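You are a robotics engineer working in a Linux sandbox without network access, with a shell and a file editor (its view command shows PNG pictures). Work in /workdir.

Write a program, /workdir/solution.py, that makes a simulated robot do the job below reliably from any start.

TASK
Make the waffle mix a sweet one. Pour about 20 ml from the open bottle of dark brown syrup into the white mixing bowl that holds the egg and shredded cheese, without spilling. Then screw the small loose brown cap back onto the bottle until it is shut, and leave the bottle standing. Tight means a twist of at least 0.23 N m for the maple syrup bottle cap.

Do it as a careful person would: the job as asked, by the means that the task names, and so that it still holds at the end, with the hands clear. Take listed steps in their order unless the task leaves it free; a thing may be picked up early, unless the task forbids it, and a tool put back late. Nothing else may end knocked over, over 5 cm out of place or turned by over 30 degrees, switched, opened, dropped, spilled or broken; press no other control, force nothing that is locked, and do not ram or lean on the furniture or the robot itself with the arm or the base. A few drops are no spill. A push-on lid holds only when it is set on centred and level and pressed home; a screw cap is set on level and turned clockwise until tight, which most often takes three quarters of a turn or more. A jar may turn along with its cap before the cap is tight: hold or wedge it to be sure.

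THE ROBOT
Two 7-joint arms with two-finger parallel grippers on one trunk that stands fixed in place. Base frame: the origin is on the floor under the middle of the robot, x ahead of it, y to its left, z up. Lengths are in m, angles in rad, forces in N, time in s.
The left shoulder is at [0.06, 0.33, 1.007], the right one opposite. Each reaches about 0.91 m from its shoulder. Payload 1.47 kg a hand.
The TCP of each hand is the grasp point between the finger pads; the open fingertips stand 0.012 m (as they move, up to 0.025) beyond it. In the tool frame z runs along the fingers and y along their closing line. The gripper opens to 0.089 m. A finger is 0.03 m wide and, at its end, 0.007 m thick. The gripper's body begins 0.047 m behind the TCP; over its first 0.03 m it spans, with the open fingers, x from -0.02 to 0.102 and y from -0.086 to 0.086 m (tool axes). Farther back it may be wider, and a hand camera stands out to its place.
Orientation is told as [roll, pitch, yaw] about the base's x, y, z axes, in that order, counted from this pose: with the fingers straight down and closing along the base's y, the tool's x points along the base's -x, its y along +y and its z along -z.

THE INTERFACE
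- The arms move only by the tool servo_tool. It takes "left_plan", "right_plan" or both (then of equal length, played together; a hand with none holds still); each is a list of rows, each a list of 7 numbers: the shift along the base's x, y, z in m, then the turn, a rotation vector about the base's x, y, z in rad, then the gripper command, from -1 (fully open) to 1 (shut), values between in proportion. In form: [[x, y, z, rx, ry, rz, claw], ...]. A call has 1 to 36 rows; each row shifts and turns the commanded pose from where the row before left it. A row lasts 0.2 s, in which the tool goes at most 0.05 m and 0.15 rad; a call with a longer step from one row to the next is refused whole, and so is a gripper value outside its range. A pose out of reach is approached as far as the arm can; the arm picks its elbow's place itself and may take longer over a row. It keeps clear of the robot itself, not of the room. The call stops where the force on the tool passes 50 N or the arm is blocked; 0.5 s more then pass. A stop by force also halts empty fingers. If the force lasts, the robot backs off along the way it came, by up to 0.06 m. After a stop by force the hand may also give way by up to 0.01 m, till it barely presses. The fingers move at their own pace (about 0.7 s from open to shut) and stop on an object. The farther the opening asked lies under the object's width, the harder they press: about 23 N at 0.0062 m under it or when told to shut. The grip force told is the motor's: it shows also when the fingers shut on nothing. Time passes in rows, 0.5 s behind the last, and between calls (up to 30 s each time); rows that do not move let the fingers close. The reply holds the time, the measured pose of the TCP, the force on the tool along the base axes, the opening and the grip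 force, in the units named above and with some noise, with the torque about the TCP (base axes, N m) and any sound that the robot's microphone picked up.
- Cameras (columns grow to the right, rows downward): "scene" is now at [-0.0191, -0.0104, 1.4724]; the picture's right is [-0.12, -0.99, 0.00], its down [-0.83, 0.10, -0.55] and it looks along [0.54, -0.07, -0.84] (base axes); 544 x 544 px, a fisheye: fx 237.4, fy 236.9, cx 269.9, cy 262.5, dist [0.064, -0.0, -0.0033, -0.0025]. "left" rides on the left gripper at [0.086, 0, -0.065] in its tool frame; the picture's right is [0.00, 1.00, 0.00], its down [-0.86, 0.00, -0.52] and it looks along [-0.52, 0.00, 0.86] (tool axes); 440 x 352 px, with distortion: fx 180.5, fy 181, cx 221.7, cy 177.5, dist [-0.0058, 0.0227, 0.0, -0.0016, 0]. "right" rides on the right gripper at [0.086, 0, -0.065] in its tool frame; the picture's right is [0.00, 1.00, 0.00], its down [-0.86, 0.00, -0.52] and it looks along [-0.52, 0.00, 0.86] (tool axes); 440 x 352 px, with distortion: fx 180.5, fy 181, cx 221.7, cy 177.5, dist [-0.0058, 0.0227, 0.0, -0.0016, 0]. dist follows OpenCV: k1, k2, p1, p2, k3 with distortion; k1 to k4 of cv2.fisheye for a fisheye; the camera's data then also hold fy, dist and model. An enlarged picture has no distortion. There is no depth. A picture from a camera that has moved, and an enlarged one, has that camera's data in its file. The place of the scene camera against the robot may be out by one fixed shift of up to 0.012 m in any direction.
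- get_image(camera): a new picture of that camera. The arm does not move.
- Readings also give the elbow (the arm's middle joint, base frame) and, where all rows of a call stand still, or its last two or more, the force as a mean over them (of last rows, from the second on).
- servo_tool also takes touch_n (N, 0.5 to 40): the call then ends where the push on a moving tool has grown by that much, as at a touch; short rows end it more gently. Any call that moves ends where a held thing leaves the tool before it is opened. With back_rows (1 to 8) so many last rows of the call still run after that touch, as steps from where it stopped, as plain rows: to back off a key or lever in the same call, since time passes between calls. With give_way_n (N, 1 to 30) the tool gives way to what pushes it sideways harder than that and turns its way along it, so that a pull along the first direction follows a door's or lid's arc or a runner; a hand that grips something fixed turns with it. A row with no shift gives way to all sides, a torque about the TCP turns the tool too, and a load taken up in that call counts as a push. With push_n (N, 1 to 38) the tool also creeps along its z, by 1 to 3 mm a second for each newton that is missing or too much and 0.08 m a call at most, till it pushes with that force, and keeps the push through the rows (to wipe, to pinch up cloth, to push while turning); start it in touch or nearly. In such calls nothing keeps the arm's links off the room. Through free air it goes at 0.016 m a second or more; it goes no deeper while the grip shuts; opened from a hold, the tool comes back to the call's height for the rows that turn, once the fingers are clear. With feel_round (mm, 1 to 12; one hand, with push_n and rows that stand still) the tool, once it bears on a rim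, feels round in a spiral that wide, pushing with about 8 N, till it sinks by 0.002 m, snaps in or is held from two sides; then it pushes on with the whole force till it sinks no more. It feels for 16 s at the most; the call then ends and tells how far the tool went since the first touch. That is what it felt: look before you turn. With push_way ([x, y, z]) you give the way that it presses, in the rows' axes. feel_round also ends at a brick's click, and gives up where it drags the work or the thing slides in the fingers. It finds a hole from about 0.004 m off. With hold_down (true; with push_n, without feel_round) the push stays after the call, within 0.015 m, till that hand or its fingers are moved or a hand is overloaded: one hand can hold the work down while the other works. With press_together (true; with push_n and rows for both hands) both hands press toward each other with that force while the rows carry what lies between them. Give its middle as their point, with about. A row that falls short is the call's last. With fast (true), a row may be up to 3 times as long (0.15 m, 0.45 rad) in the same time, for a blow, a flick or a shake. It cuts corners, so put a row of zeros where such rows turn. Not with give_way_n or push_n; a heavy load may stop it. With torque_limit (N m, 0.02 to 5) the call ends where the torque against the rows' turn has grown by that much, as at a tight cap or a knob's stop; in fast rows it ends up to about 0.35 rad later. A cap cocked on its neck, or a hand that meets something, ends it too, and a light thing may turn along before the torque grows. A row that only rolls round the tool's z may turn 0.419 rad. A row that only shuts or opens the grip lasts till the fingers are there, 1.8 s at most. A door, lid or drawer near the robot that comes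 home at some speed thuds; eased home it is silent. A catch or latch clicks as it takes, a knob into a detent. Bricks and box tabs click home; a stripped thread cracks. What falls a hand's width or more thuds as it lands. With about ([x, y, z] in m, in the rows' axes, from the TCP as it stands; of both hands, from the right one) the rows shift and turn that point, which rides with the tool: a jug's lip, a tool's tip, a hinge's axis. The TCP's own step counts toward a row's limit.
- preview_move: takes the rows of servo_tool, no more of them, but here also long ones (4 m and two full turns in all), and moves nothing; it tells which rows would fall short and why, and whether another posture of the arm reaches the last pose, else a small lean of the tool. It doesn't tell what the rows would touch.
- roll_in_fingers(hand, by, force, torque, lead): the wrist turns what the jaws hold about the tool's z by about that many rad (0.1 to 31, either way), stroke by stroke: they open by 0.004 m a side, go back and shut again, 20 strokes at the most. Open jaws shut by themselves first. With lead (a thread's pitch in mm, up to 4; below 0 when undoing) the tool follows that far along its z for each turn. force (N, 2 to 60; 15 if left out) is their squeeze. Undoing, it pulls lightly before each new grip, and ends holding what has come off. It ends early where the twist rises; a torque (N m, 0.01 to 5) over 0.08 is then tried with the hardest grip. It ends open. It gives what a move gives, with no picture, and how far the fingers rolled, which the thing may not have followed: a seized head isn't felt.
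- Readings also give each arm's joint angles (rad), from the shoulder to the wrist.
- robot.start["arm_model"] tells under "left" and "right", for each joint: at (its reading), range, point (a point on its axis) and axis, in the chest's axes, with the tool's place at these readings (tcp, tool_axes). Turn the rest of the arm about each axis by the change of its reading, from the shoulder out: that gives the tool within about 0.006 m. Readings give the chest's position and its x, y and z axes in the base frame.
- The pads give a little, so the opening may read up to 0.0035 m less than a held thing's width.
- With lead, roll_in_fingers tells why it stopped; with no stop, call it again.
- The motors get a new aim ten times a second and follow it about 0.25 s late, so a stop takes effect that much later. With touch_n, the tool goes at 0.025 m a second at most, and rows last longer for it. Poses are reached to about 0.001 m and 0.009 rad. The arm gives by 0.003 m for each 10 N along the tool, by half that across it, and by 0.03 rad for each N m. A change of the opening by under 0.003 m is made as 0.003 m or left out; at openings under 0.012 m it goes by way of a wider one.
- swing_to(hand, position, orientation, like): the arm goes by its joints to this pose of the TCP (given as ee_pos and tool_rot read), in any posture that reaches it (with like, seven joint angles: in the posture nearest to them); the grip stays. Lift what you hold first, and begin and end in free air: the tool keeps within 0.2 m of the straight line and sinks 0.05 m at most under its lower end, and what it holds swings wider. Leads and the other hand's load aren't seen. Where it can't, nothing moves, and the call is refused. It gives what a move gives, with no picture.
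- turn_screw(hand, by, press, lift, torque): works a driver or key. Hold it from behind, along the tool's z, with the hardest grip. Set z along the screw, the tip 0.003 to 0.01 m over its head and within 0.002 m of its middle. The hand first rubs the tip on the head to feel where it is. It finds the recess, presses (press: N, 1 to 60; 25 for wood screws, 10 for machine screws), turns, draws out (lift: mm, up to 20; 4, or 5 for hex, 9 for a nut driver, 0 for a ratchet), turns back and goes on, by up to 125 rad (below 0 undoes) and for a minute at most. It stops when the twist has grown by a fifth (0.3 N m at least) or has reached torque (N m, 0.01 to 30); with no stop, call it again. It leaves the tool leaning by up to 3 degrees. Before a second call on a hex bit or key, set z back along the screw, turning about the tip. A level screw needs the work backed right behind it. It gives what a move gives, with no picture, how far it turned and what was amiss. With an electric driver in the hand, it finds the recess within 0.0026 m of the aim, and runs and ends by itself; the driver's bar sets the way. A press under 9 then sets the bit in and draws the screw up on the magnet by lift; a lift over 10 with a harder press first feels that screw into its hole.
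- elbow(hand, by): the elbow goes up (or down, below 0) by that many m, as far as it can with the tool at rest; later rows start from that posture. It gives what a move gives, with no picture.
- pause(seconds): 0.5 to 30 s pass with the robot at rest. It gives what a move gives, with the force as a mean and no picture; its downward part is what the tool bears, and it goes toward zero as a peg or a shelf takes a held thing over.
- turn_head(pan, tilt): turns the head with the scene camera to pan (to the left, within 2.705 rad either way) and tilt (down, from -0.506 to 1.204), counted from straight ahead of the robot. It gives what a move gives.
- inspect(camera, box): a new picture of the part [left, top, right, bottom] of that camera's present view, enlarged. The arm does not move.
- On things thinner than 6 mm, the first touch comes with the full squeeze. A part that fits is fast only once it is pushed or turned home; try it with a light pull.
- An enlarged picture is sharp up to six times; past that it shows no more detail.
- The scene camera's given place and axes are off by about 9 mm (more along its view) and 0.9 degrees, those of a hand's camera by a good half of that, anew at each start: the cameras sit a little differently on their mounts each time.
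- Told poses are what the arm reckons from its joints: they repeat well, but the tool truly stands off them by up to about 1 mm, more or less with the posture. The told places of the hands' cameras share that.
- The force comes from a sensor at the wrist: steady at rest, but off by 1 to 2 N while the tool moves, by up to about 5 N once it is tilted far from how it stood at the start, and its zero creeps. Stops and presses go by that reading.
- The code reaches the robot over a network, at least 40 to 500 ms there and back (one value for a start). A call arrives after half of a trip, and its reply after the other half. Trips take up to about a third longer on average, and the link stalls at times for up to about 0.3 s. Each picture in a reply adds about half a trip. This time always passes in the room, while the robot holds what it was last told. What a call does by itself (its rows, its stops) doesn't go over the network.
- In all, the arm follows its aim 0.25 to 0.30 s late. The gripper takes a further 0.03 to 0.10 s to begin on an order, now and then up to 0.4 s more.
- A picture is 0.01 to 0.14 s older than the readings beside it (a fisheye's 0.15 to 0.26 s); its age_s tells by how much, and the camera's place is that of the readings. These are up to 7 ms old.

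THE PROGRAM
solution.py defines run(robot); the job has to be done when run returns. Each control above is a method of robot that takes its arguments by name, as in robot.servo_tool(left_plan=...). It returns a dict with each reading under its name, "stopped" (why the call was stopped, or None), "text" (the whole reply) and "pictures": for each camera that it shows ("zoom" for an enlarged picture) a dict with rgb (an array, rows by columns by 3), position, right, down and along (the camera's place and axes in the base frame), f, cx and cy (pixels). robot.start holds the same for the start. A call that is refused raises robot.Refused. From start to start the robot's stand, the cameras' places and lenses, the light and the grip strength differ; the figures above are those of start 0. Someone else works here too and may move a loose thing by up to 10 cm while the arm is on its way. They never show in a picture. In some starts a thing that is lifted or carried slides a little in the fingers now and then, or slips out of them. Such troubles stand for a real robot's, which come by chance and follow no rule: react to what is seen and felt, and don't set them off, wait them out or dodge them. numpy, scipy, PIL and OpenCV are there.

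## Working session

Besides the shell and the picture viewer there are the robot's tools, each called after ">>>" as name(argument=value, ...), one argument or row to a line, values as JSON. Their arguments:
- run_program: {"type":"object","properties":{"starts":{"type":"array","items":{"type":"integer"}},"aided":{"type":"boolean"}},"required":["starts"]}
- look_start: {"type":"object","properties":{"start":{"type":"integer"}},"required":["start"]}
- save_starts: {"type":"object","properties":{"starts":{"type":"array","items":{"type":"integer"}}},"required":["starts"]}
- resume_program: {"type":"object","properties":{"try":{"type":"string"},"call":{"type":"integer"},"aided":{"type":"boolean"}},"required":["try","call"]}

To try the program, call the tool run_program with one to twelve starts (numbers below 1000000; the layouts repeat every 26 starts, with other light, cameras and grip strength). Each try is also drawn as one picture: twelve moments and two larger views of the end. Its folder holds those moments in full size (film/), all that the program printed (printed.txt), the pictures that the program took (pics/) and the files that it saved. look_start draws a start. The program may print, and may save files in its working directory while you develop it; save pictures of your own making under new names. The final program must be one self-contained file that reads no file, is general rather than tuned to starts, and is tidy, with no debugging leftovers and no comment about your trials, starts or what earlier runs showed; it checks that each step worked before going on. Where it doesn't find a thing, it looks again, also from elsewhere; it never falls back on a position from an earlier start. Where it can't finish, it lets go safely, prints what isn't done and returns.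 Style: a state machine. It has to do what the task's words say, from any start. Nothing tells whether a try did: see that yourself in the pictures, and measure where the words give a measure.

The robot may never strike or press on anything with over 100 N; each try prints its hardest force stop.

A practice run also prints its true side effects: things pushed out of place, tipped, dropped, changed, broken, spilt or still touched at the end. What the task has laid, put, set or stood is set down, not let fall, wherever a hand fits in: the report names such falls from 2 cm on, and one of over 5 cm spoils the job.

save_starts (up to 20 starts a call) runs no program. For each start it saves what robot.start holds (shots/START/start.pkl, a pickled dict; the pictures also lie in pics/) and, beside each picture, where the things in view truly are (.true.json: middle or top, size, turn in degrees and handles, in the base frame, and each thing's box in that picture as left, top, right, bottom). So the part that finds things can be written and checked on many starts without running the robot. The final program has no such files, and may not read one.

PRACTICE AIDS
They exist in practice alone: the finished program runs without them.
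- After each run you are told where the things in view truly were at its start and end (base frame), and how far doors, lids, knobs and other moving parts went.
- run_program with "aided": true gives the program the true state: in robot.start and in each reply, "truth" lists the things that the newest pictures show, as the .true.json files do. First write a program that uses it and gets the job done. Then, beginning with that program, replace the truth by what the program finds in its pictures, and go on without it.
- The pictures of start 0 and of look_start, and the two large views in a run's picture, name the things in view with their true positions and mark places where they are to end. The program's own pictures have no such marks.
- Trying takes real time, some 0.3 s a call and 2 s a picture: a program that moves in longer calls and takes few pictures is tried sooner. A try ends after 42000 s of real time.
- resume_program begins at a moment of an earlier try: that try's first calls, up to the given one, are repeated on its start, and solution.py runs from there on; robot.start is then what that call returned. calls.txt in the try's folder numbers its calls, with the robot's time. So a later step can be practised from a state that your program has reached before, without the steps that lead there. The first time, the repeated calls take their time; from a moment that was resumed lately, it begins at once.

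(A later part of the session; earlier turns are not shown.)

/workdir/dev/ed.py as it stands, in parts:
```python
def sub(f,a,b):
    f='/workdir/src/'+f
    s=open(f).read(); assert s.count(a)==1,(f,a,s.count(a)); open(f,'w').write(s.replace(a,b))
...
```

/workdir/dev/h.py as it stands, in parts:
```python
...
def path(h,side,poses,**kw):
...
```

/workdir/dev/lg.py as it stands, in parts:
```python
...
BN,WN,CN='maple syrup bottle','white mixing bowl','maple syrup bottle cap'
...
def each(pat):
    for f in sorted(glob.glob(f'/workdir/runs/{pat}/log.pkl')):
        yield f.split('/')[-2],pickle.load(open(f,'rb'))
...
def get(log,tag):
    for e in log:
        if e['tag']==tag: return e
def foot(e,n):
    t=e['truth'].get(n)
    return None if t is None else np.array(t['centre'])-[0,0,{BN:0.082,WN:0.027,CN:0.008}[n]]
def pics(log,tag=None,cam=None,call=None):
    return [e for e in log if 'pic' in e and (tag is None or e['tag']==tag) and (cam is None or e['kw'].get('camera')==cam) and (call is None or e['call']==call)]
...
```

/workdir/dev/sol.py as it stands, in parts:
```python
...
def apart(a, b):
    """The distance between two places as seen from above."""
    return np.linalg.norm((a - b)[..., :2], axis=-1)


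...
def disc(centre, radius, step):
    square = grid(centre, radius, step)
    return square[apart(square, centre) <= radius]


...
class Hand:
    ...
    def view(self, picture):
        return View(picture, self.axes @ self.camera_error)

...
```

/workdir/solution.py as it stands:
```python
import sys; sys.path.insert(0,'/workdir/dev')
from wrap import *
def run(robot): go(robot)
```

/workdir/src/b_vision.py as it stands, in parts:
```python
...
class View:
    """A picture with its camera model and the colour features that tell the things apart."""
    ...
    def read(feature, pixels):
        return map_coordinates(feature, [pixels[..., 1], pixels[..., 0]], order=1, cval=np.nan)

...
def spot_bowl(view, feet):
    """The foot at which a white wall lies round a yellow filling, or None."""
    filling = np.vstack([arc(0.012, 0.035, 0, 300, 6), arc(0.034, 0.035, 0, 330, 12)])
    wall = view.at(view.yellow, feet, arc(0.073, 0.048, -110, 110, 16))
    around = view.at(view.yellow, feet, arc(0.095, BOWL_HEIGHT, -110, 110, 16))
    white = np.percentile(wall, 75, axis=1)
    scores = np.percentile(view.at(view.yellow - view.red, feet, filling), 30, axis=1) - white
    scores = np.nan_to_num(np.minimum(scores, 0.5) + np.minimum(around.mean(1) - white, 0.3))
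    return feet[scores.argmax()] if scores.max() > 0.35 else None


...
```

```bash
cd /workdir; cat src/c_pour.py src/d_hand.py
```

```text
# ---------------------------------------------------------------- pouring


def brimming_tilt(level):
    """The tilt at which syrup that stood at this level begins to run over the bottle's lip."""
    return np.radians(102.4 - 233.0 * level)


def dip_for(millilitres):
    """How far past the brimming tilt a short dip must go; what runs out grows with its square."""
    return np.radians(np.sqrt(millilitres / 0.237))


# ---------------------------------------------------------------- moving


def heading(yaw):
    return np.array([np.cos(yaw), np.sin(yaw), 0.0])


def bearing(origin, target):
    return np.arctan2(target[1] - origin[1], target[0] - origin[0])


def sideways(yaw, pitch=0.0, tilt=0.0):
    """Tool axes pointing along `yaw` with the camera on top, dipped by `pitch`, tipped left by `tilt`."""
    level = np.array([[0.0, 0.0, 1.0], [0.0, -1.0, 0.0], [1.0, 0.0, 0.0]])
    return Rotation.from_euler("xyz", [-tilt, pitch, yaw]).as_matrix() @ level


def oriented(angles):
    """Tool axes for the robot's roll, pitch and yaw."""
    return Rotation.from_euler("xyz", angles).as_matrix() @ TOOL_AT_ZERO


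def downward(yaw):
    """Tool axes pointing down, with the camera looking toward `yaw`."""
    return oriented([0.0, 0.0, yaw])


class Hand:
    """One arm with its gripper and camera."""

    def __init__(self, robot, side):
        self.robot, self.side = robot, side
        self.reply = robot.start
        self.claw = -1.0
        self.camera_error = np.zeros(3)

    @property
    def position(self):
        return np.array(self.reply[self.side + "_ee_pos"])

    @property
    def axes(self):
        return oriented(self.reply[self.side + "_tool_rot"])

    @property
    def lift_force(self):
        return self.reply[self.side + "_force"][2]

    @property
    def opening(self):
        return self.reply[self.side + "_opening"]

    @property
    def squeezes(self):
        return self.reply[self.side + "_finger_force"] > 3

    def holds(self, radius):
        return self.squeezes and abs(self.opening - 2 * radius + 0.001) < 0.004

    def send(self, steps, **options):
        """Plays (shift, turn) steps as rows; gives the reason if they were cut short."""
        rows = [[*map(float, shift), *map(float, turn), self.claw] for shift, turn in steps]
        for first in range(0, len(rows), 36):
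            self.reply = self.robot.servo_tool(**{self.side + "_plan": rows[first:first + 36]}, **options)
            if self.reply["stopped"]:
                break
        return self.reply["stopped"]

    def steps_to(self, position, axes=None, pace=0.025):
        shift = position - self.position
        turn = STILL if axes is None else Rotation.from_matrix(axes @ self.axes.T).as_rotvec()
        count = int(np.ceil(max(np.linalg.norm(shift) / pace, np.linalg.norm(turn) / 0.1, 1)))
        return [(shift / count, turn / count)] * count

    def move(self, position, axes=None, pace=0.025, slack=0.005):
        stopped = self.send(self.steps_to(position, axes, pace))
        if stopped or np.linalg.norm(self.position - position) > slack:
            raise Trouble(f"the {self.side} hand did not arrive: {stopped or 'out of reach'}")

    def rise_to(self, height):
        if height > self.position[2]:
            self.send(self.steps_to(at_height(self.position, height), pace=0.015))

    def swing_to_rest(self):
        position, orientation, posture = REST[self.side]
        self.reply = self.robot.swing_to(hand=self.side, position=position, orientation=orientation, like=posture)

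    def move_to_rest(self):
        position, orientation, _ = REST[self.side]
        self.move(np.array(position), oriented(orientation), pace=0.04, slack=0.1)

    def unwind(self):
        """Turns the wrist's last joint back to its resting angle."""
        turn = self.reply[self.side + "_joint angles"][6] - REST[self.side][2][6]
        count = int(abs(turn) / 0.3) + 1
        self.send([(STILL, self.axes[:, 2] * turn / count)] * count)

    def grip(self, opening):
        self.claw = 1 - 2 * opening / FULL_OPENING
        self.send([(STILL, STILL)])

    def touch_down(self, lowest, pace=0.002):
        """Lowers the tool till it meets something; False if it comes down to `lowest` freely."""
        return bool(self.send(self.steps_to(at_height(self.position, lowest), pace=pace), touch_n=3))

    def screw(self, turn, **options):
        """Turns the cap in the fingers along its thread; gives the reason if it ended early."""
        self.reply = self.robot.roll_in_fingers(hand=self.side, by=turn, lead=np.sign(turn) * THREAD_PITCH_MM, **options)
        self.claw = 1.0 if self.holds(CAP_RADIUS) else 1 - 2 * self.opening / FULL_OPENING
        return self.reply["stopped"] or ""

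    def look(self):
        return self.view(self.robot.get_image(camera=self.side)["pictures"][self.side])

    def enlarge(self, box):
        return self.view(self.robot.inspect(camera=self.side, box=box)["pictures"]["zoom"])

    def view(self, picture):
        return View(picture, self.axes @ self.camera_error)

    def calibrate(self, sightings):
        """Corrects the camera's place from (foot, tool axes) sightings of one thing; gives its true foot.

        The camera's error turns with the tool and the thing does not, which tells the two apart.
        """
        feet, axes = map(np.array, zip(*sightings))
        turned, shifted = np.diff(axes, axis=0).reshape(-1, 3), -np.diff(feet, axis=0).ravel()
        error = np.linalg.lstsq(turned, shifted, rcond=0.05)[0]
        if np.linalg.norm(error) > 0.03 or np.abs(turned @ error - shifted).max() > 0.004:
            raise Trouble("the looks from different sides disagree")
        self.camera_error = self.camera_error + error
        return feet[-1] + axes[-1] @ error
```

```bash
cd /workdir; cat src/e_job.py
```

```text
# ---------------------------------------------------------------- the job


class State(Enum):
    CLEAR_VIEW = auto()
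    SURVEY = auto()
    CALIBRATE = auto()
    GAUGE = auto()
    POUR = auto()
    FETCH_CAP = auto()
    CHOOSE_STAND = auto()
    BRING_BOTTLE = auto()
    HOLD_BOTTLE = auto()
    SEAT_CAP = auto()
    TIGHTEN = auto()
    RETURN_BOTTLE = auto()
    RECOVER = auto()
    FINISH = auto()


class Job:
    """The state machine: each state is the method of its name and gives the next state."""

    MOST_VISITS = 20

    def __init__(self, robot):
        self.robot = robot
        self.left, self.right = Hand(robot, "left"), Hand(robot, "right")
        self.head_error = None                       # shift of the head camera against the right one
        self.ground = WORKTOP_HEIGHT                 # height at which the bowl and the bottle stand
        self.bowl = self.bottle = self.cap = None    # feet, as last seen
        self.home = self.stand = None                # where the bottle was found, and where it is capped
        self.full_level = self.level = None          # of the syrup, as first and last gauged
        self.levels = (0.03, SHOULDER_HEIGHT)        # between which the syrup stands now
        self.carrying = self.tight = self.put_back = False

    @property
    def poured(self):
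        return 0.0 if self.level is None else (self.full_level - self.level) * ML_PER_METRE

    @property
    def gauged(self):
        return self.levels[0] == self.levels[1]

    def run(self):
        state, visits = State.CLEAR_VIEW, Counter()
        while state is not None:
            visits[state] += 1
            if visits[state] > self.MOST_VISITS:
                state = State.FINISH
            try:
                state = getattr(self, state.name.lower())()
            except (Trouble, self.robot.Refused) as trouble:
                print(f"{state.name}: {trouble}")
                state = State.RECOVER
        self.report()

    def open_step(self):
        """The first step that is still to be done."""
        if self.head_error is None:
            return State.CALIBRATE
        if not self.gauged or self.poured < DOSE - DOSE_SLACK:
            return State.GAUGE
        if not self.left.holds(CAP_RADIUS):
            return State.RETURN_BOTTLE
        return State.CHOOSE_STAND if self.stand is None else State.HOLD_BOTTLE

    def report(self):
        print(f"Poured {self.poured:.1f} ml.")
        if not self.gauged or abs(self.poured - DOSE) > 2 * DOSE_SLACK:
            print(f"Not done: the bowl is not known to have got {DOSE:.0f} ml.")
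        if not self.tight:
            print("Not done: the cap is not screwed on.")
        elif not self.put_back:
            print("Not done: the capped bottle is not standing in its place.")
        else:
            print("The cap is tight and the bottle stands in its place.")

    # ---- states

    def clear_view(self):
        self.left.swing_to_rest()
        self.right.swing_to_rest()
        return State.SURVEY

    def survey(self):
        """Finds the bowl and the bottle with the head camera, turning the head if need be."""
        for pan in (0.0, 0.5, -0.5):
            self.robot.turn_head(pan=pan, tilt=0.62)
            view = self.find_bowl(0.7 * heading(pan) + self.ground * UP, 0.45)
            spotted = view and spot_bottle(view, self.bowl, 0.3, 0.005, self.levels)
            if spotted:
                self.bottle = spotted[0]
                return self.open_step()
        raise Trouble("the bowl and the bottle are not to be seen")

    def calibrate(self):
        """Learns the right camera's error from the bottle, and then the head camera's from the bowl."""
        sightings = []
        for swivel, pitch in ((0.0, 0.4), (0.0, 0.0), (0.8, 0.0)):
            self.sight_bottle(swivel, pitch)
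            sightings.append((self.bottle, self.right.axes))
        self.bottle = self.right.calibrate(sightings)
        self.ground = self.bottle[2]
        bowl = (self.find_bowl(self.bowl, 0.13)
                and measure_bowl(self.right.look(), at_height(self.bowl, self.ground), height_known=True))
        if bowl is None:
            raise Trouble("the bowl is not to be seen")
        self.head_error, self.bowl, self.home = bowl - self.bowl, bowl, self.bottle
        return State.GAUGE

    def gauge(self):
        """Reads the syrup's level in the standing bottle, and so how much has been poured."""
        self.level = self.sight_bottle()
        self.levels, self.ground = (self.level, self.level), self.bottle[2]
        self.full_level = self.full_level or self.level
        return State.POUR if self.poured < DOSE - DOSE_SLACK else State.FETCH_CAP

    def pour(self):
        """Dips the bottle over the bowl for a little less than is missing, and stands it down again."""
        right, yaw, margin = self.right, self.bottle_yaw(self.bottle), np.radians(5)
        self.lift_bottle()
        if self.find_bowl(self.bowl, 0.13) is None:
            raise Trouble("the bowl is not to be seen")
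        beside_bowl = self.bowl + POUR_HEIGHT * UP - 0.095 * heading(yaw + np.pi / 2)
        right.move(beside_bowl, sideways(yaw, tilt=brimming_tilt(self.level) - margin), pace=0.015)
        if not right.holds(BOTTLE_RADIUS):
            raise Trouble("the bottle has shifted in the fingers")
        if not bowl_stands_at(right.look(), self.bowl):
            self.carry_bottle_over(self.bottle)
            return State.POUR
        turn = -heading(yaw) * (margin + dip_for(DOSE - DOSE_SLACK / 3 - self.poured)) / 3
        self.levels = (self.level - 0.016, self.level)
        right.send([(STILL, turn)] * 3 + [(STILL, STILL)] * 3 + [(STILL, -turn)] * 3)
        right.move(beside_bowl + 0.01 * UP, sideways(yaw, tilt=DRIP_TILT))
        self.robot.pause(seconds=3)
        self.set_bottle_down(self.home)
        return State.GAUGE

    def fetch_cap(self):
        """Takes the cap from above, centred on the tool's axis."""
        left = self.left
        self.find_cap()
        yaw = np.clip(bearing(self.cap, self.bowl), -2.3, -0.8)
        left.grip(CAP_OPENING)
        self.sight_cap(yaw, 0.115)
        sightings = []
        for swivel in (0.9 if yaw < -1.2 else -0.9, 0.0):
            self.sight_cap(yaw + swivel, 0.085)
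            sightings.append((self.cap, left.axes))
        self.cap = left.calibrate(sightings)
        left.move(self.cap + 0.05 * UP, downward(yaw))
        if not left.touch_down(self.cap[2] - 0.005):
            raise Trouble("there is no surface beside the cap")
        left.move(at_height(self.cap, left.position[2] + 0.0045), downward(yaw))
        left.grip(0.0)
        left.move(left.position + 0.06 * UP, pace=0.015, slack=0.02)
        self.check_cap()
        self.stand = None
        return State.CHOOSE_STAND

    def choose_stand(self):
        """Looks for a bare place on the board where both hands can work on the bottle."""
        lookout = self.lookout()
        self.left.move(lookout, downward(-np.pi / 2), slack=0.05)
        self.find_bowl(self.bowl, 0.13)
        feet = grid(at_height(lookout, self.ground), 0.2, 0.002)
        room = bare_room(self.left.look(), feet, self.bowl)
        usable = ((apart(feet, LEFT_SHOULDER) < LEFT_REACH) & (apart(feet, RIGHT_SHOULDER) < RIGHT_REACH)
                  & (apart(feet, self.bowl) > BOWL_RADIUS + 0.065) & (room > BOTTLE_RADIUS))
        if not usable.any():
            raise Trouble("there is no room to stand the bottle within reach of both hands")
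        merit = np.minimum(room, 0.055) - 0.05 * apart(feet, LEFT_SHOULDER)
        self.stand = feet[np.argmax(np.where(usable, merit, -1))]
        self.wait_with_cap()
        self.check_cap()
        return State.HOLD_BOTTLE

    def hold_bottle(self):
        """Takes a fresh grip on the bottle once it stands there, so that it is upright and can't turn."""
        self.sight_bottle()
        if apart(self.bottle, self.stand) > 0.012:
            return State.BRING_BOTTLE
        self.grip_bottle()
        return State.SEAT_CAP

    def bring_bottle(self):
        self.lift_bottle()
        self.set_bottle_down(self.stand)
        return State.HOLD_BOTTLE

    def seat_cap(self):
        """Feels the height of the mouth beside its middle, then lets the cap down over the neck."""
        left, axes = self.left, self.left.axes
        on_mouth = self.bottle + (BOTTLE_HEIGHT + CAP_BELOW_TCP) * UP
        left.move(on_mouth - 0.007 * axes[:, 1] + 0.016 * UP, axes)
        self.check_cap()
        if not left.touch_down(on_mouth[2] - 0.02):
            raise Trouble("the cap does not meet the bottle's mouth")
        on_mouth[2] = left.position[2]
        for nudge in ([0, 0, 0], [0, 0.004, 0], [0, -0.004, 0], [0.004, 0, 0], [-0.004, 0, 0]):
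            left.rise_to(on_mouth[2] + 0.004)
            left.move(on_mouth + axes @ nudge + 0.004 * UP, axes)
            left.touch_down(on_mouth[2] - 0.016)
            if left.position[2] > on_mouth[2] - 0.006:
                left.send([(STILL, STILL)] * 5, push_n=8, feel_round=6)
            self.check_cap()
            if left.position[2] < on_mouth[2] - 0.006:
                return State.TIGHTEN
        self.withdraw_left()
        self.put_cap_down()
        raise Trouble("the cap does not go over the neck as it is held")

    def tighten(self):
        """Screws the cap down till a fresh grip can't turn it on; takes it off again if it jams or spins."""
        left, turned, stuck = self.left, 0.0, False
        for _ in range(4):
            twisted = "torque asked" in left.screw(10.0, torque=TIGHT_TORQUE)
            turned += left.reply["fingers rolled"]
            stuck = twisted and left.reply["fingers rolled"] < 0.7
            if stuck:
                break
            left.rise_to(self.bottle[2] + SHUT_CAP_HEIGHT + CAP_BELOW_TCP)
        if not stuck or turned < LEAST_TURN:
            left.screw(-turned - np.pi)
            raise Trouble("the cap did not run down its thread")
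        self.tight = True
        self.withdraw_left()
        return State.RETURN_BOTTLE

    def return_bottle(self):
        """Stands the bottle back where it was found, and looks whether it is there."""
        if not self.right.holds(BOTTLE_RADIUS):
            self.sight_bottle()
            if apart(self.bottle, self.clear_of_bowl(self.home)) < 0.025:
                self.put_back = self.tight
                return State.FINISH if self.tight else State.FETCH_CAP
        self.find_bowl(self.bowl, 0.13)
        self.lift_bottle()
        self.set_bottle_down(self.home)
        return State.RETURN_BOTTLE

    def recover(self):
        """Stands the bottle down if it is held and clears the view for a fresh look."""
        self.withdraw_left()
        self.withdraw_right()
        return State.SURVEY

    def finish(self):
        """Leaves nothing held and takes the hands away."""
        for step in (self.withdraw_right, self.put_cap_down, self.withdraw_left):
            with suppress(Trouble, self.robot.Refused):
                step()

    # ---- looking

    def find_bowl(self, near, span):
        """Updates the bowl's place from the head camera; gives an enlarged view round it, or None."""
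        calibrated = self.head_error is not None
        shift = self.head_error if calibrated else STILL
        view = View(self.robot.get_image(camera="scene")["pictures"]["scene"], shift)
        spotted = spot_bowl(view, disc(near, span, 0.008))
        if spotted is None:
            return None
        box = view.box(view.place(spotted, arc(0.3, BOWL_HEIGHT, 0, 330, 12)), 1.0)
        view = View(self.robot.inspect(camera="scene", box=box)["pictures"]["zoom"], shift)
        foot = measure_bowl(view, spotted, height_known=calibrated)
        if foot is None:
            return None
        self.bowl = foot
        return view

    def find_cap(self):
        """Finds the cap with the head camera, or else from above with the left one."""
        view = self.find_bowl(self.bowl, 0.13)
        self.cap = view and spot_cap(view, self.bowl, 0.3, 0.003)
        if self.cap is None:
            self.left.move(self.lookout(), downward(-np.pi / 2), slack=0.05)
            self.cap = spot_cap(self.left.look(), at_height(self.left.position, self.ground), 0.25, 0.003)
        if self.cap is None:
            raise Trouble("the cap is not to be seen")

    def lookout(self):
        """A place from which the left camera overlooks the bowl's left."""
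        beside_bowl = self.bowl + [0.0, 0.18, 0.0]
        return at_height(LEFT_SHOULDER + (LEFT_REACH - 0.02) * heading(bearing(LEFT_SHOULDER, beside_bowl)),
                         self.ground + 0.19)

    def look_at_bottle(self, back, height, swivel, pitch, span):
        """Updates the bottle's foot with the right camera at this place; gives the level, or None."""
        right, yaw = self.right, self.bottle_yaw(self.bottle) + swivel
        axes = sideways(yaw, pitch)
        right.move(self.bottle - back * heading(yaw) + height * UP - axes @ CAMERA_ON_TOOL, axes, slack=0.02)
        view = right.look()
        spotted = spot_bottle(view, self.bottle, span, 0.005, self.levels)
        if spotted is None:
            raise Trouble("the bottle is not where it was")
        foot, level = spotted
        bounds = np.vstack([arc(BOTTLE_RADIUS, rise, 0, 315, 8) for rise in (0.0, SHOULDER_HEIGHT)])
        view = right.enlarge(view.box(view.place(foot, bounds), 1.2))
        if self.gauged:
            foot = track_bottle(view, foot, level)
        else:
            guesses = (foot + farther * (foot - view.eye) for farther in (0.0, -0.12, 0.12))
            fits = (measure_bottle(view, guess, self.levels) for guess in guesses)
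            foot, level = next(filter(None, fits), (None, None))
        if foot is None:
            return None
        self.bottle = foot
        return level

    def sight_bottle(self, swivel=0.0, pitch=0.0):
        """Measures the bottle's foot from close by and gives the syrup's level.

        A hand that comes from afar first looks from where its fingers are still above the bottle.
        """
        if apart(self.right.position, self.bottle) > 0.15:
            if not any(self.look_at_bottle(0.22, 0.305, aside, 0.2, 0.09) for aside in (0.0, 0.4, -0.25)):
                raise Trouble("the bottle can't be made out")
        for aside in (0.0, 0.0, 0.3, -0.2):
            expected = self.bottle
            level = self.look_at_bottle(0.125, 0.221, swivel + aside, pitch, 0.035)
            if level and np.linalg.norm(self.bottle - expected) < 0.01:
                return level
        raise Trouble("the bottle can't be measured")

    def sight_cap(self, yaw, height):
        """Measures the cap's foot from above."""
        for aside in (0.0, 0.0, -0.3):
            self.left.move(self.cap + height * UP, downward(yaw + aside), slack=0.05)
            view = self.left.look()
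            foot = spot_cap(view, self.cap, 0.04, 0.002)
            if foot is None:
                break
            bounds = view.place(foot, arc(CAP_RADIUS, CAP_HEIGHT / 2, 0, 315, 8))
            measured = measure_cap(self.left.enlarge(view.box(bounds, 2.4)), foot)
            expected, self.cap = self.cap, foot if measured is None else measured
            if measured is not None and apart(self.cap, expected) < 0.015:
                return
        raise Trouble("the cap is not where it was")

    # ---- handling

    def bottle_yaw(self, foot):
        """The way in which the right hand comes at a bottle there, with its wrist clear of the bowl."""
        for yaw in bearing(RIGHT_SHOULDER, foot) + np.arange(-0.3, 0.7, 0.05):
            wrist = foot - np.linspace(0.06, 0.3, 13)[:, None] * heading(yaw)
            if apart(wrist, self.bowl).min() > BOWL_RADIUS + 0.055:
                break
        return yaw

    def clear_of_bowl(self, foot):
        """This place, or the nearest free one if the bowl has been put too close to it."""
        away = at_height(foot - self.bowl, 0.0)
        return foot + unit(away) * max(0.0, BOWL_RADIUS + 0.045 - np.linalg.norm(away))

    def check_bottle(self):
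        """Makes sure that the bottle is between the right hand's fingers at the usual height."""
        foot = self.right.position + GRIP_DEPTH * self.right.axes[:, 2] - GRIP_HEIGHT * UP
        if abs(syrup_drop(self.right.look(), foot, self.level)) > 0.009:
            raise Trouble("the bottle is not in its place between the fingers")

    def check_cap(self):
        if not self.left.holds(CAP_RADIUS):
            raise Trouble("the cap is not in the fingers")

    def grip_bottle(self):
        right, yaw = self.right, self.bottle_yaw(self.bottle)
        right.move(self.bottle - GRIP_DEPTH * heading(yaw) + GRIP_HEIGHT * UP, sideways(yaw), pace=0.015)
        self.check_bottle()
        right.grip(0.0)
        if not right.holds(BOTTLE_RADIUS):
            raise Trouble("the fingers did not close on the bottle")

    def lift_bottle(self):
        if not self.right.holds(BOTTLE_RADIUS):
            self.grip_bottle()
        self.carrying = True
        self.right.rise_to(self.ground + CARRY_HEIGHT)
        if not self.right.holds(BOTTLE_RADIUS):
            raise Trouble("the bottle slipped out of the fingers")
        self.check_bottle()

    def carry_bottle_over(self, foot):
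        yaw = self.bottle_yaw(foot)
        self.right.move(foot - GRIP_DEPTH * heading(yaw) + CARRY_HEIGHT * UP, sideways(yaw), pace=0.015)

    def set_bottle_down(self, foot):
        """Brings the bottle upright over this place, lowers it till the board bears it and lets go."""
        right, foot = self.right, at_height(self.clear_of_bowl(foot), self.ground)
        if apart(right.position, foot) > 0.008 or right.axes[2, 0] < 0.99:
            self.carry_bottle_over(foot)
        self.bottle, hanging = foot, right.lift_force
        for _ in range(3):
            if not right.touch_down(foot[2] + GRIP_HEIGHT - 0.012, pace=0.004) or right.lift_force > hanging + 0.7:
                break
        right.grip(FULL_OPENING)
        self.carrying = False

    def wait_with_cap(self):
        self.left.move(self.stand + [0.0, 0.13, 0.215], downward(self.bottle_yaw(self.stand) - np.pi / 2))

    def put_cap_down(self):
        """Sets a cap that is still held back in its place, or right below the hand if the bottle is there."""
        left = self.left
        if left.holds(CAP_RADIUS):
            if apart(self.cap, self.bottle) > 0.12:
                left.move(self.cap + 0.085 * UP, slack=0.02)
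            if left.touch_down(self.cap[2] - 0.02):
                left.grip(CAP_OPENING)

    def withdraw_left(self):
        """Takes the left hand up and aside; a cap that it holds stays above the worktop."""
        left = self.left
        if not left.holds(CAP_RADIUS):
            left.grip(CAP_OPENING)
        left.rise_to(self.ground + BOTTLE_HEIGHT + 0.047)
        if self.cap is not None:
            left.unwind()
        if not left.holds(CAP_RADIUS):
            left.move_to_rest()
        elif self.stand is not None:
            self.wait_with_cap()

    def withdraw_right(self):
        """Stands the bottle down if it is carried, lets go and takes the right hand away."""
        right = self.right
        if self.carrying:
            self.set_bottle_down(self.bottle)
        right.grip(FULL_OPENING)
        if self.bottle is not None and apart(right.position, self.bottle) < 0.15:
            right.move(at_height(right.position - 0.07 * right.axes[:, 2], self.ground + 0.205), slack=0.03)
        right.move_to_rest()


def run(robot):
    Job(robot).run()
```

```bash
cd /workdir; cat dev/wrap.py dev/lg.py dev/ed.py dev/mont.py; cat src/mk.sh
```

```text
"""dev wrapper: logs calls, compares with truth"""
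import sys,pickle,json,importlib,warnings,traceback; sys.path.insert(0,'/workdir/dev')
import numpy as np
import sol
from sol import *
BN,WN,CN='maple syrup bottle','white mixing bowl','maple syrup bottle cap'
np.set_printoptions(precision=1,suppress=True,linewidth=200)
class Spy:
    def __init__(s,robot):
        s.r=robot; s.start=robot.start; s.Refused=robot.Refused; s.log=[]; s.truth={}; s.tag=''; s.last=robot.start; s.note(robot.start); s.lines=[]; s.first={}; s.n=0
    def note(s,d):
        for x in d.get('truth') or []: s.truth[x['name']]=x
        if 'left_ee_pos' in d: s.last=d
    def __getattr__(s,name):
        f=getattr(s.r,name)
        def call(**kw):
            d=f(**kw); s.note(d); s.n+=1
            e=dict(n=s.n,tag=s.tag,call=name,kw=kw,truth=json.loads(json.dumps(s.truth)),seen=[x['name'] for x in d.get('truth') or []],read={k:v for k,v in d.items() if k not in('pictures','truth','arm_model')})
            for k,p in (d.get('pictures') or {}).items(): e['pic']=p; e['cam']=k
            s.log.append(e)
            snd=[l for l in d.get('text','').split('\n') if 'sound' in l]
            if snd: s.say('SOUND',s.n,s.tag,snd,loud=True)
            return d
        return call
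    def say(s,*a,loud=False):
        line=' '.join(str(x) for x in a); s.lines.append(line)
        if loud: print(line)
    def foot(s,n):
        t=s.truth.get(n)
        if t is None: return np.full(3,np.nan)
        return np.array(t['centre'])-[0,0,{BN:0.082,WN:0.027,CN:0.008}[n]]
def tagged(cls):
    for st in State:
        name=st.name.lower()
        def mk(name):
            base=getattr(cls,name)
            def f(self):
                self.robot.tag=name; self.robot.say('--',name,self.robot.n,self.robot.last['time_s'],loud=False)
                return base(self)
            return f
        setattr(cls,name,mk(name))
    return cls
class Dev(Job):
    def calibrate(s):
        n=super().calibrate(); r=s.robot
        r.say('cal R',s.right.camera_error*1000,'bottle err',(s.bottle-r.foot(BN))*1000,'bowl err',(s.bowl-r.foot(WN))*1000); return n
    def gauge(s):
        before=s.level; n=super().gauge(); r=s.robot
        r.say(f'gauge level {s.level*1000:.1f} poured {s.poured:.1f}',(s.bottle-r.foot(BN))*1000,loud=False); return n
    def fetch_cap(s):
        n=super().fetch_cap(); r=s.robot; s.left.look()
        r.say('cal L',s.left.camera_error*1000,'cap in tool',(r.foot(CN)-s.left.position)@s.left.axes*1000); return n
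    def choose_stand(s):
        n=super().choose_stand(); s.robot.say('stand',(s.stand-s.robot.foot(WN))*1000); return n
    def hold_bottle(s):
        n=super().hold_bottle(); r=s.robot
        if n is State.SEAT_CAP: r.say('hold err',(s.bottle-r.foot(BN))*1000)
        return n
    def seat_cap(s):
        r=s.robot; k=len(r.log)
        try: return super().seat_cap()
        finally:
            feels=[e for e in r.log[k:] if 'feel_round' in e['kw']]
            zs=[e['read']['left_ee_pos'] for e in r.log[k:] if 'touch_n' in e['kw'] or 'feel_round' in e['kw']]
            s.left.look(); s.right.look()
            r.say('seat feels',len(feels),[(np.array(z)-s.bottle-[0,0,0.192])*1000 for z in zs],'cap-bottle',(r.foot(CN)-r.foot(BN))*1000,r.truth[CN]['tilt'])
    def withdraw_left(s):
        r=s.robot; d=s.left.reply
        if 'fingers rolled' in d:
            s.left.look(); s.right.look()
            r.say('rolled',[(e['read']['fingers rolled'],e['read']['strokes'],(e['read']['stopped'] or '')[-12:]) for e in r.log if e['call']=='roll_in_fingers'],'cap-bottle',(r.foot(CN)-r.foot(BN))*1000)
        super().withdraw_left()
def go(robot,cls=Dev):
    spy=Spy(robot)
    class T(cls): pass
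    import builtins,collections
    seen=collections.Counter()
    def quiet(*a):
        line=' '.join(map(str,a)); seen[line]+=1; spy.lines.append(line)
        if seen[line]<=1 and 'stands in its' not in line: builtins.print(line[:75])
    sol.print=quiet; T.MOST_VISITS=9
    try: tagged(T)(spy).run()
    finally:
        for l,c in seen.items():
            if c>1: print(c,'x',l[:45])
        pickle.dump(spy.log,open('log.pkl','wb')); open('dev.txt','w').write('\n'.join(spy.lines)+'\n')
import pickle,glob,numpy as np
BN,WN,CN='maple syrup bottle','white mixing bowl','maple syrup bottle cap'
def logs(pat):
    out={}
    for f in sorted(glob.glob(f'/workdir/runs/{pat}/log.pkl')):
        out[f.split('/')[-2]]=pickle.load(open(f,'rb'))
    return out
def each(pat):
    for f in sorted(glob.glob(f'/workdir/runs/{pat}/log.pkl')):
        yield f.split('/')[-2],pickle.load(open(f,'rb'))
def one(pat): return next(each(pat))[1]
def get(log,tag):
    for e in log:
        if e['tag']==tag: return e
def foot(e,n):
    t=e['truth'].get(n)
    return None if t is None else np.array(t['centre'])-[0,0,{BN:0.082,WN:0.027,CN:0.008}[n]]
def pics(log,tag=None,cam=None,call=None):
    return [e for e in log if 'pic' in e and (tag is None or e['tag']==tag) and (cam is None or e['kw'].get('camera')==cam) and (call is None or e['call']==call)]
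def lab(e,size=None):
    import cv2
    im=e['pic']['rgb'].copy(); cv2.putText(im,f"{e['n']} {e['tag']}",(4,16),0,0.55,(0,255,255),2); return im
def sub(f,a,b):
    f='/workdir/src/'+f
    s=open(f).read(); assert s.count(a)==1,(f,a,s.count(a)); open(f,'w').write(s.replace(a,b))
def between(f,a,b,new):
    f='/workdir/src/'+f
    s=open(f).read(); i=s.index(a); j=s.index(b,i); open(f,'w').write(s[:i]+new+s[j:])
import sys
from PIL import Image
def mont(files,out='/tmp/m.png',cols=3,size=None):
    ims=[Image.open(f).convert('RGB') if isinstance(f,str) else (f if isinstance(f,Image.Image) else Image.fromarray(f)) for f in files]
    if size: ims=[i.resize((size,int(size*i.height/i.width)),Image.LANCZOS) for i in ims]
    w=max(i.width for i in ims); h=max(i.height for i in ims)
    W=Image.new('RGB',(w*min(cols,len(ims)),h*((len(ims)+cols-1)//cols)))
    for k,i in enumerate(ims): W.paste(i,((k%cols)*w,(k//cols)*h))
    W.save(out)
if __name__=='__main__':
    mont(sys.argv[3:],cols=int(sys.argv[1]),size=int(sys.argv[2]) or None)
#!/bin/sh
cd /workdir/src; cat [a-z]_*.py > /workdir/dev/sol.py
```

```bash
cd /workdir; cat > dev/t16.py <<'EOF'
import sys; sys.path.insert(0,'/workdir/dev')
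from lg import *; from sol import *
def sc(view,feet):
    filling = np.vstack([arc(0.012, 0.035, 0, 300, 6), arc(0.034, 0.035, 0, 330, 12)])
    wall = view.at(view.yellow, feet, arc(0.073, 0.048, -110, 110, 16))
    around = view.at(view.yellow, feet, arc(0.095, BOWL_HEIGHT, -110, 110, 16))
    white = np.percentile(wall, 75, axis=1)
    a = np.percentile(view.at(view.yellow - view.red, feet, filling), 30, axis=1) - white
    b=around.mean(1) - white
    s = np.nan_to_num(np.minimum(a, 0.5) + np.minimum(b, 0.3))
    k=s.argmax()
    far=apart(feet,feet[k])>0.05
    return s[k],a[k],b[k],feet[k],s[far].max()
for name,log in each('02[12]*'):
    out=[]
    for e in pics(log,cam='scene',call='get_image'):
        w=foot(e,WN)
        v=View(e['pic'])
        s,a,b,f,s2=sc(v,disc(w,0.13,0.008))
        out.append(f"{e['tag'][:4]} {s:.2f}({a:.2f},{b:.2f})/{s2:.2f} e{apart(f,w)*1000:.0f}")
    print(name[4:],' | '.join(out[:6]))
EOF
python3 dev/t16.py; cat runs/022_start34/dev.txt
```

```text
start25 surv 0.49(0.33,0.16)/-0.12 e47 | cali 0.48(0.32,0.15)/-0.14 e47 | surv 0.49(0.33,0.16)/-0.15 e47 | pour 0.46(0.32,0.13)/-0.11 e47 | pour 0.40(0.26,0.14)/-0.09 e40 | fetc 0.59(0.37,0.21)/-0.18 e47
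start29 surv 0.80(0.52,0.33)/-0.00 e26 | cali 0.80(0.50,0.32)/-0.03 e26 | pour 0.75(0.45,0.30)/-0.02 e26 | fetc 0.80(0.53,0.32)/-0.01 e35 | choo 0.77(0.49,0.27)/-0.01 e34 | retu 0.80(0.52,0.31)/0.05 e34
start34 surv 0.43(0.34,0.09)/-0.14 e10 | cali 0.44(0.32,0.12)/-0.16 e3 | pour 0.39(0.27,0.12)/-0.22 e8 | surv 0.45(0.31,0.14)/-0.11 e6 | pour 0.39(0.27,0.11)/-0.20 e8 | surv 0.44(0.32,0.12)/-0.12 e3
start35 surv 0.80(0.58,0.33)/-0.13 e6 | cali 0.80(0.54,0.32)/-0.12 e6 | pour 0.78(0.49,0.29)/-0.13 e6 | fetc 0.80(0.55,0.32)/-0.13 e3 | choo 0.80(0.51,0.31)/-0.13 e6 | surv 0.80(0.51,0.32)/-0.12 e6
start36 surv 0.71(0.48,0.23)/-0.11 e37 | cali 0.69(0.47,0.22)/-0.15 e37 | pour 0.67(0.43,0.23)/-0.20 e37 | pour 0.66(0.39,0.27)/-0.24 e37 | fetc 0.72(0.46,0.26)/-0.12 e37 | choo 0.80(0.53,0.31)/-0.06 e26
start37 surv 0.69(0.49,0.20)/-0.08 e23 | cali 0.67(0.48,0.19)/-0.11 e23 | pour 0.65(0.47,0.18)/-0.18 e22 | fetc 0.75(0.48,0.26)/-0.15 e23 | choo 0.80(0.58,0.31)/0.07 e15 | retu 0.77(0.50,0.27)/-0.12 e23
start38 surv 0.79(0.54,0.29)/-0.09 e10 | cali 0.79(0.52,0.29)/-0.11 e10 | pour 0.76(0.46,0.31)/-0.07 e3 | fetc 0.80(0.53,0.33)/-0.11 e10 | choo 0.79(0.50,0.29)/-0.09 e10 | retu 0.80(0.52,0.32)/-0.06 e10
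start39 surv 0.59(0.42,0.17)/-0.19 e14 | cali 0.59(0.40,0.19)/-0.18 e10 | pour 0.60(0.37,0.23)/-0.19 e10 | pour 0.60(0.35,0.25)/-0.16 e10 | fetc 0.71(0.43,0.28)/-0.15 e10 | choo 0.80(0.54,0.33)/-0.10 e14
start40 surv 0.59(0.39,0.20)/-0.16 e23 | cali 0.60(0.40,0.19)/-0.15 e23 | pour 0.52(0.38,0.14)/-0.30 e15 | fetc 0.70(0.44,0.26)/-0.28 e15 | choo 0.80(0.53,0.37)/-0.15 e15 | retu 0.66(0.41,0.25)/-0.19 e15
start41 surv 0.78(0.48,0.30)/0.01 e46 | cali 0.78(0.50,0.29)/0.02 e46 | pour 0.67(0.42,0.25)/0.01 e35 | pour 0.73(0.44,0.29)/0.01 e46 | fetc 0.80(0.50,0.32)/0.02 e53 | choo 0.74(0.47,0.27)/0.01 e53
start42 surv 0.61(0.43,0.18)/-0.08 e14 | cali 0.62(0.44,0.19)/-0.12 e14 | pour 0.68(0.45,0.24)/-0.16 e14 | pour 0.66(0.42,0.24)/-0.08 e14 | fetc 0.77(0.50,0.27)/-0.13 e14 | choo 0.80(0.56,0.35)/-0.07 e14
start43 surv 0.47(0.37,0.10)/0.02 e28 | cali 0.50(0.39,0.11)/0.07 e28 | surv 0.50(0.40,0.10)/0.05 e28 | pour 0.44(0.36,0.09)/0.05 e21 | fetc 0.69(0.47,0.22)/0.06 e28 | choo 0.80(0.50,0.30)/0.03 e21
start44 surv 0.80(0.59,0.33)/-0.07 e17 | cali 0.80(0.59,0.32)/-0.06 e17 | surv 0.80(0.59,0.32)/-0.07 e17 | pour 0.79(0.51,0.29)/-0.12 e17 | fetc 0.80(0.52,0.31)/-0.06 e12 | choo 0.71(0.45,0.26)/-0.03 e17
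start45 surv 0.62(0.45,0.18)/0.00 e32 | cali 0.64(0.46,0.18)/0.03 e32 | pour 0.51(0.35,0.16)/0.04 e32 | fetc 0.71(0.45,0.26)/0.01 e32 | choo 0.80(0.58,0.34)/0.03 e43 | retu 0.78(0.48,0.30)/0.00 e32
-- clear_view 0 0.0
-- survey 2 11.7
-- calibrate 5 13.2
cal R [-0.  -2.8 -8.3] bottle err [ 1.1  0.9 -0.1] bowl err [ 1.2 -1.  -0.1]
-- gauge 20 33.2
gauge level 91.6 poured 0.0 [1.2 0.7 0.1]
-- pour 23 39.0
POUR: the bowl is not to be seen
-- recover 29 47.0
-- survey 36 63.5
-- gauge 39 64.9
gauge level 91.6 poured 0.0 [0.3 1.8 0.1]
-- pour 45 72.4
POUR: the bowl is not to be seen
-- recover 51 80.3
-- survey 58 96.9
-- gauge 61 98.3
gauge level 91.6 poured 0.0 [1.5 1.  0.1]
-- pour 67 106.5
POUR: the bowl is not to be seen
-- recover 73 114.6
-- survey 80 130.5
-- gauge 83 131.9
gauge level 91.6 poured 0.0 [1.4 1.9 0.1]
-- pour 89 139.3
-- gauge 104 172.3
gauge level 82.4 poured 20.2 [1.3 0.9 0.3]
-- fetch_cap 107 174.1
cal L [6.2 1.9 0. ] cap in tool [-0.5 -0.4 26.9]
-- choose_stand 125 202.5
stand [-84.3 154.1   0.3]
-- hold_bottle 130 210.6
-- bring_bottle 133 211.7
-- hold_bottle 141 232.4
hold err [1.4 0.5 0.3]
-- seat_cap 147 240.5
seat feels 1 [array([-6. , -2. ,  0.1]), array([-0.3,  0.5, -0.1]), array([-0.4,  1.8, -9.6])] cap-bottle [  1.   1. 154.] 1
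-- tighten 155 257.9
rolled [(4.433, 3, 'ue asked for'), (0.035, 2, 'ue asked for')] cap-bottle [  1.   1. 151.]
-- return_bottle 163 298.5
-- return_bottle 170 314.3
-- finish 173 316.0
Poured 20.2 ml.
The cap is tight and the bottle stands in its place.
```

```bash
cd /workdir; python3 - <<'EOF'
import sys; sys.path.insert(0,'dev')
from ed import *
sub('b_vision.py',"scores.max() > 0.35 else None","scores.max() > 0.18 else None")
EOF
sh src/mk.sh; cp solution.py dev/solution_wrap.py; cp dev/sol.py solution.py; python3 -c "import ast;ast.parse(open('solution.py').read())"; awk 'length>120' solution.py
```

```text
        self.reply = self.robot.roll_in_fingers(hand=self.side, by=turn, lead=np.sign(turn) * THREAD_PITCH_MM, **options)
```

>>> run_program(
  starts=[100,101,102],
)

```text
start 100: the program ran to its end; ended at 207 s after 108 calls; force stops 0; side effects: none; picture: runs/023_start100/film.png
truly, at the start (base frame, m): maple syrup bottle middle [0.75, -0.13, 1.016], turned -90.0 degrees; white mixing bowl middle [0.715, 0.019, 0.961], turned -90.0 degrees
truly, at the end (base frame, m): maple syrup bottle middle [0.75, -0.13, 1.016], turned -89.0 degrees; white mixing bowl middle [0.715, 0.019, 0.961], turned -90.0 degrees; steel fork middle [0.652, -0.203, 0.942], turned 74.0 degrees; maple syrup bottle cap middle [0.75, -0.13, 1.094], turned -11.0 degrees; steel spoon middle [0.823, -0.199, 0.942], turned 12.0 degrees; wooden chopping board middle [0.771, -0.066, 0.924], turned -90.0 degrees; steel frying pan middle [0.761, -0.637, 0.965], turned -78.0 degrees
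truly, parts that move: fourth counter drawer slides from 0 (shut) to 380 (open) mm: 0 at the start, 0 to 0 on the way, 0 at the end; waffle maker lid turns from 0 (shut) to 114 (open) degrees: 114 at the start, 114 to 114 on the way, 114 at the end; waffle maker switch slides from 0 (shut) to 12 (open) mm: 0 at the start, 0 to 0 on the way, 0 at the end; third counter drawer slides from 0 (shut) to 380 (open) mm: 0 at the start, 0 to 0 on the way, 0 at the end
Poured 19.6 ml.
The cap is tight and the bottle stands in its place.

start 101: the program ran to its end; ended at 206 s after 108 calls; force stops 0; side effects: none; picture: runs/023_start101/film.png
truly, at the start (base frame, m): maple syrup bottle middle [0.7, -0.13, 1.016], turned -90.0 degrees; white mixing bowl middle [0.665, 0.019, 0.961], turned -90.0 degrees; steel fork middle [0.602, -0.203, 0.942], turned 74.0 degrees
truly, at the end (base frame, m): maple syrup bottle middle [0.699, -0.13, 1.016], turned -88.0 degrees; white mixing bowl middle [0.665, 0.019, 0.961], turned -90.0 degrees; steel fork middle [0.602, -0.203, 0.942], turned 74.0 degrees; maple syrup bottle cap middle [0.699, -0.13, 1.094], turned -10.0 degrees; steel spoon middle [0.773, -0.199, 0.942], turned 12.0 degrees; wooden chopping board middle [0.721, -0.066, 0.924], turned -90.0 degrees; steel frying pan middle [0.711, -0.637, 0.965], turned -78.0 degrees
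truly, parts that move: fourth counter drawer slides from 0 (shut) to 380 (open) mm: 0 at the start, 0 to 0 on the way, 0 at the end; waffle maker lid turns from 0 (shut) to 114 (open) degrees: 114 at the start, 114 to 114 on the way, 114 at the end; waffle maker switch slides from 0 (shut) to 12 (open) mm: 0 at the start, 0 to 0 on the way, 0 at the end; third counter drawer slides from 0 (shut) to 380 (open) mm: 0 at the start, 0 to 0 on the way, 0 at the end
Poured 18.6 ml.
The cap is tight and the bottle stands in its place.

start 102: the program ran to its end; ended at 176 s after 107 calls; force stops 0; side effects: none; picture: runs/023_start102/film.png
truly, at the start (base frame, m): maple syrup bottle middle [0.75, -0.13, 1.016], turned -90.0 degrees; white mixing bowl middle [0.715, 0.019, 0.961], turned -90.0 degrees; maple syrup bottle cap middle [0.68, 0.15, 0.942], turned -90.0 degrees; steel fork middle [0.652, -0.203, 0.942], turned 74.0 degrees
truly, at the end (base frame, m): maple syrup bottle middle [0.751, -0.13, 1.016], turned -79.0 degrees; white mixing bowl middle [0.715, 0.019, 0.961], turned -90.0 degrees; steel fork middle [0.652, -0.203, 0.942], turned 74.0 degrees; maple syrup bottle cap middle [0.751, -0.13, 1.094], turned -11.0 degrees; steel spoon middle [0.823, -0.199, 0.942], turned 12.0 degrees; wooden chopping board middle [0.771, -0.066, 0.924], turned -90.0 degrees; steel frying pan middle [0.761, -0.637, 0.965], turned -78.0 degrees
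truly, parts that move: fourth counter drawer slides from 0 (shut) to 380 (open) mm: 0 at the start, 0 to 0 on the way, 0 at the end; waffle maker lid turns from 0 (shut) to 114 (open) degrees: 114 at the start, 114 to 114 on the way, 114 at the end; waffle maker switch slides from 0 (shut) to 12 (open) mm: 0 at the start, 0 to 0 on the way, 0 at the end; third counter drawer slides from 0 (shut) to 380 (open) mm: 0 at the start, 0 to 0 on the way, 0 at the end
Poured 19.8 ml.
The cap is tight and the bottle stands in its place.
```

View /workdir/runs/023_start101/film.png

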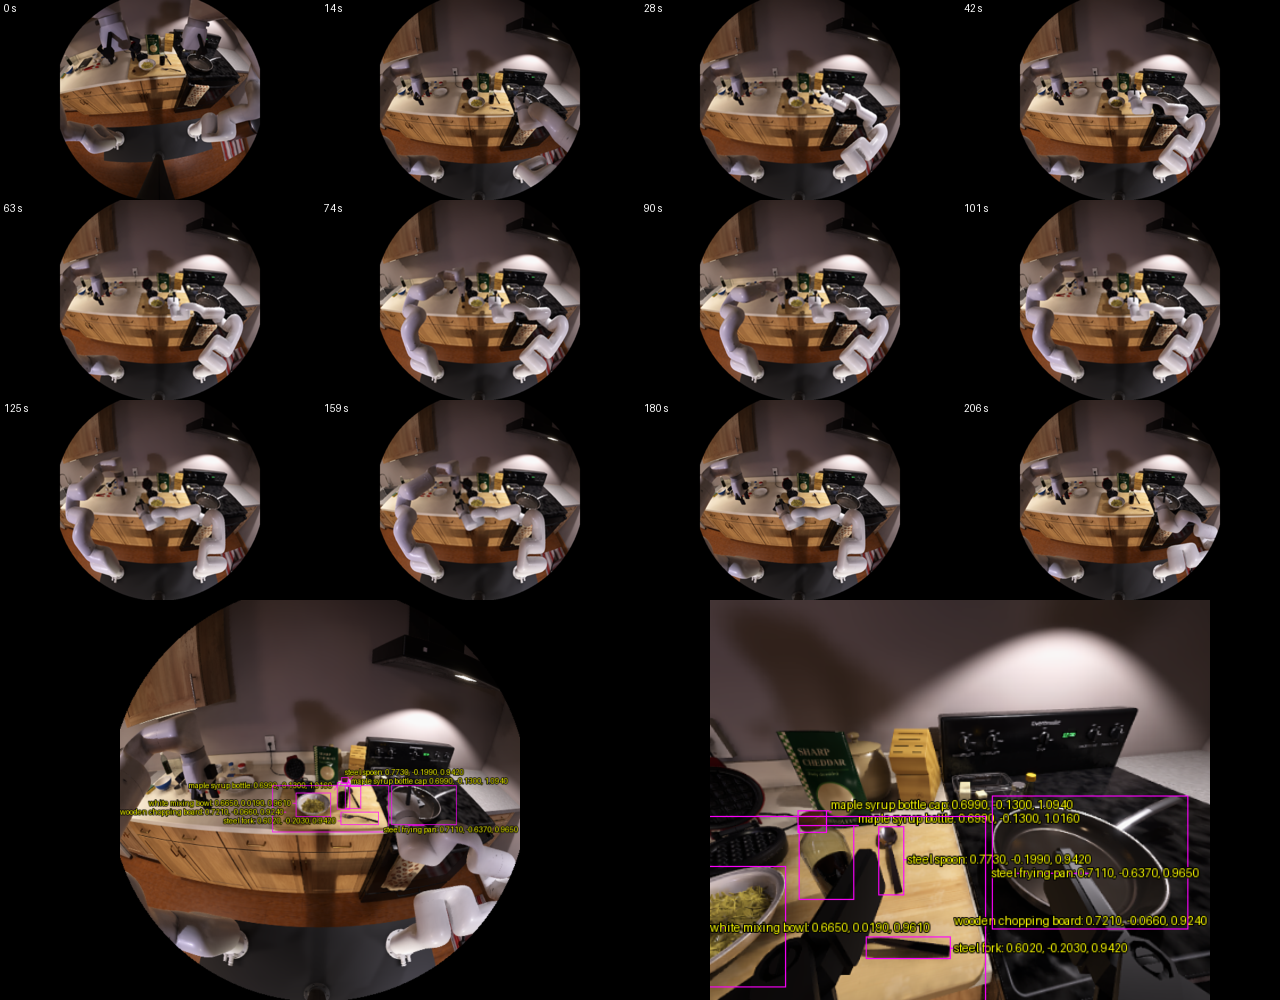

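```bash
cd /workdir; cat > dev/t17.py <<'EOF'
import sys; sys.path.insert(0,'/workdir/dev')
from lg import *
import collections
names=collections.Counter()
for name,log in each('0[012]*'):
    first={}; 
    for e in log:
        if 'truth' not in e: continue
        for k,t in e['truth'].items():
            c=np.array(t.get('centre',t.get('top',[0,0,0])))
            if k not in first: first[k]=c; names[k]+=1
            elif first[k] is not None and np.linalg.norm(c-first[k])>0.012:
                if k not in (BN,CN) or e['tag'] not in('pour','fetch_cap','choose_stand','bring_bottle','hold_bottle'): print(name,k,e['n'] if 'n' in e else '',e['tag'],c-first[k])
                first[k]=None
print(names)
EOF
python3 dev/t17.py 2>&1 | tail -40
```

```text
011_start1 maple syrup bottle  right_lift [0.    0.    0.041]
011_start1 maple syrup bottle cap  left_lift [0.   0.   0.06]
011_start2 maple syrup bottle  right_tilt [-0.036  0.018  0.018]
011_start2 maple syrup bottle cap  left_lift [0.    0.    0.059]
011_start3 maple syrup bottle  right_lift [0.   0.   0.04]
011_start3 maple syrup bottle cap  left_lift [ 0.    -0.001  0.06 ]
011_start4 maple syrup bottle  right_lift [0.    0.001 0.041]
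011_start4 maple syrup bottle cap  left_lift [ 0.001 -0.001  0.061]
011_start5 maple syrup bottle  right_lift [0.   0.   0.04]
011_start5 maple syrup bottle cap  left_lift [0.    0.    0.061]
011_start6 maple syrup bottle  right_lift [0.    0.    0.041]
011_start6 maple syrup bottle cap  left_lift [0.    0.    0.063]
011_start6 white mixing bowl  right_over [-0.001  0.171  0.   ]
011_start7 maple syrup bottle  right_lift [0.   0.   0.04]
011_start7 maple syrup bottle cap  left_lift [0.   0.   0.06]
011_start7 white mixing bowl  right_over [0.    0.172 0.   ]
011_start8 maple syrup bottle  right_lift [0.001 0.    0.04 ]
011_start8 maple syrup bottle cap  left_lift [ 0.    -0.001  0.059]
013_start11 maple syrup bottle  lift [0.    0.001 0.06 ]
013_start12 maple syrup bottle  lift [0.    0.001 0.06 ]
Counter({'maple syrup bottle': 55, 'white mixing bowl': 55, 'steel fork': 55, 'maple syrup bottle cap': 55, 'steel spoon': 55, 'wooden chopping board': 55, 'steel frying pan': 55, 'mini waffle maker': 55, 'waffle maker lid': 55, 'fourth counter drawer': 55, 'shredded cheese bag': 55, 'slotted wooden block': 54, 'waffle maker switch': 54, 'stoneware crock': 53, 'stoneware crock lid': 53, 'small oil bottle': 43, 'third counter drawer': 34, 'oil bottle cap': 33, 'waffle maker cord': 17, 'pepper jar cap': 10, 'glass butter dish lid': 2, 'side plate': 1})
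```

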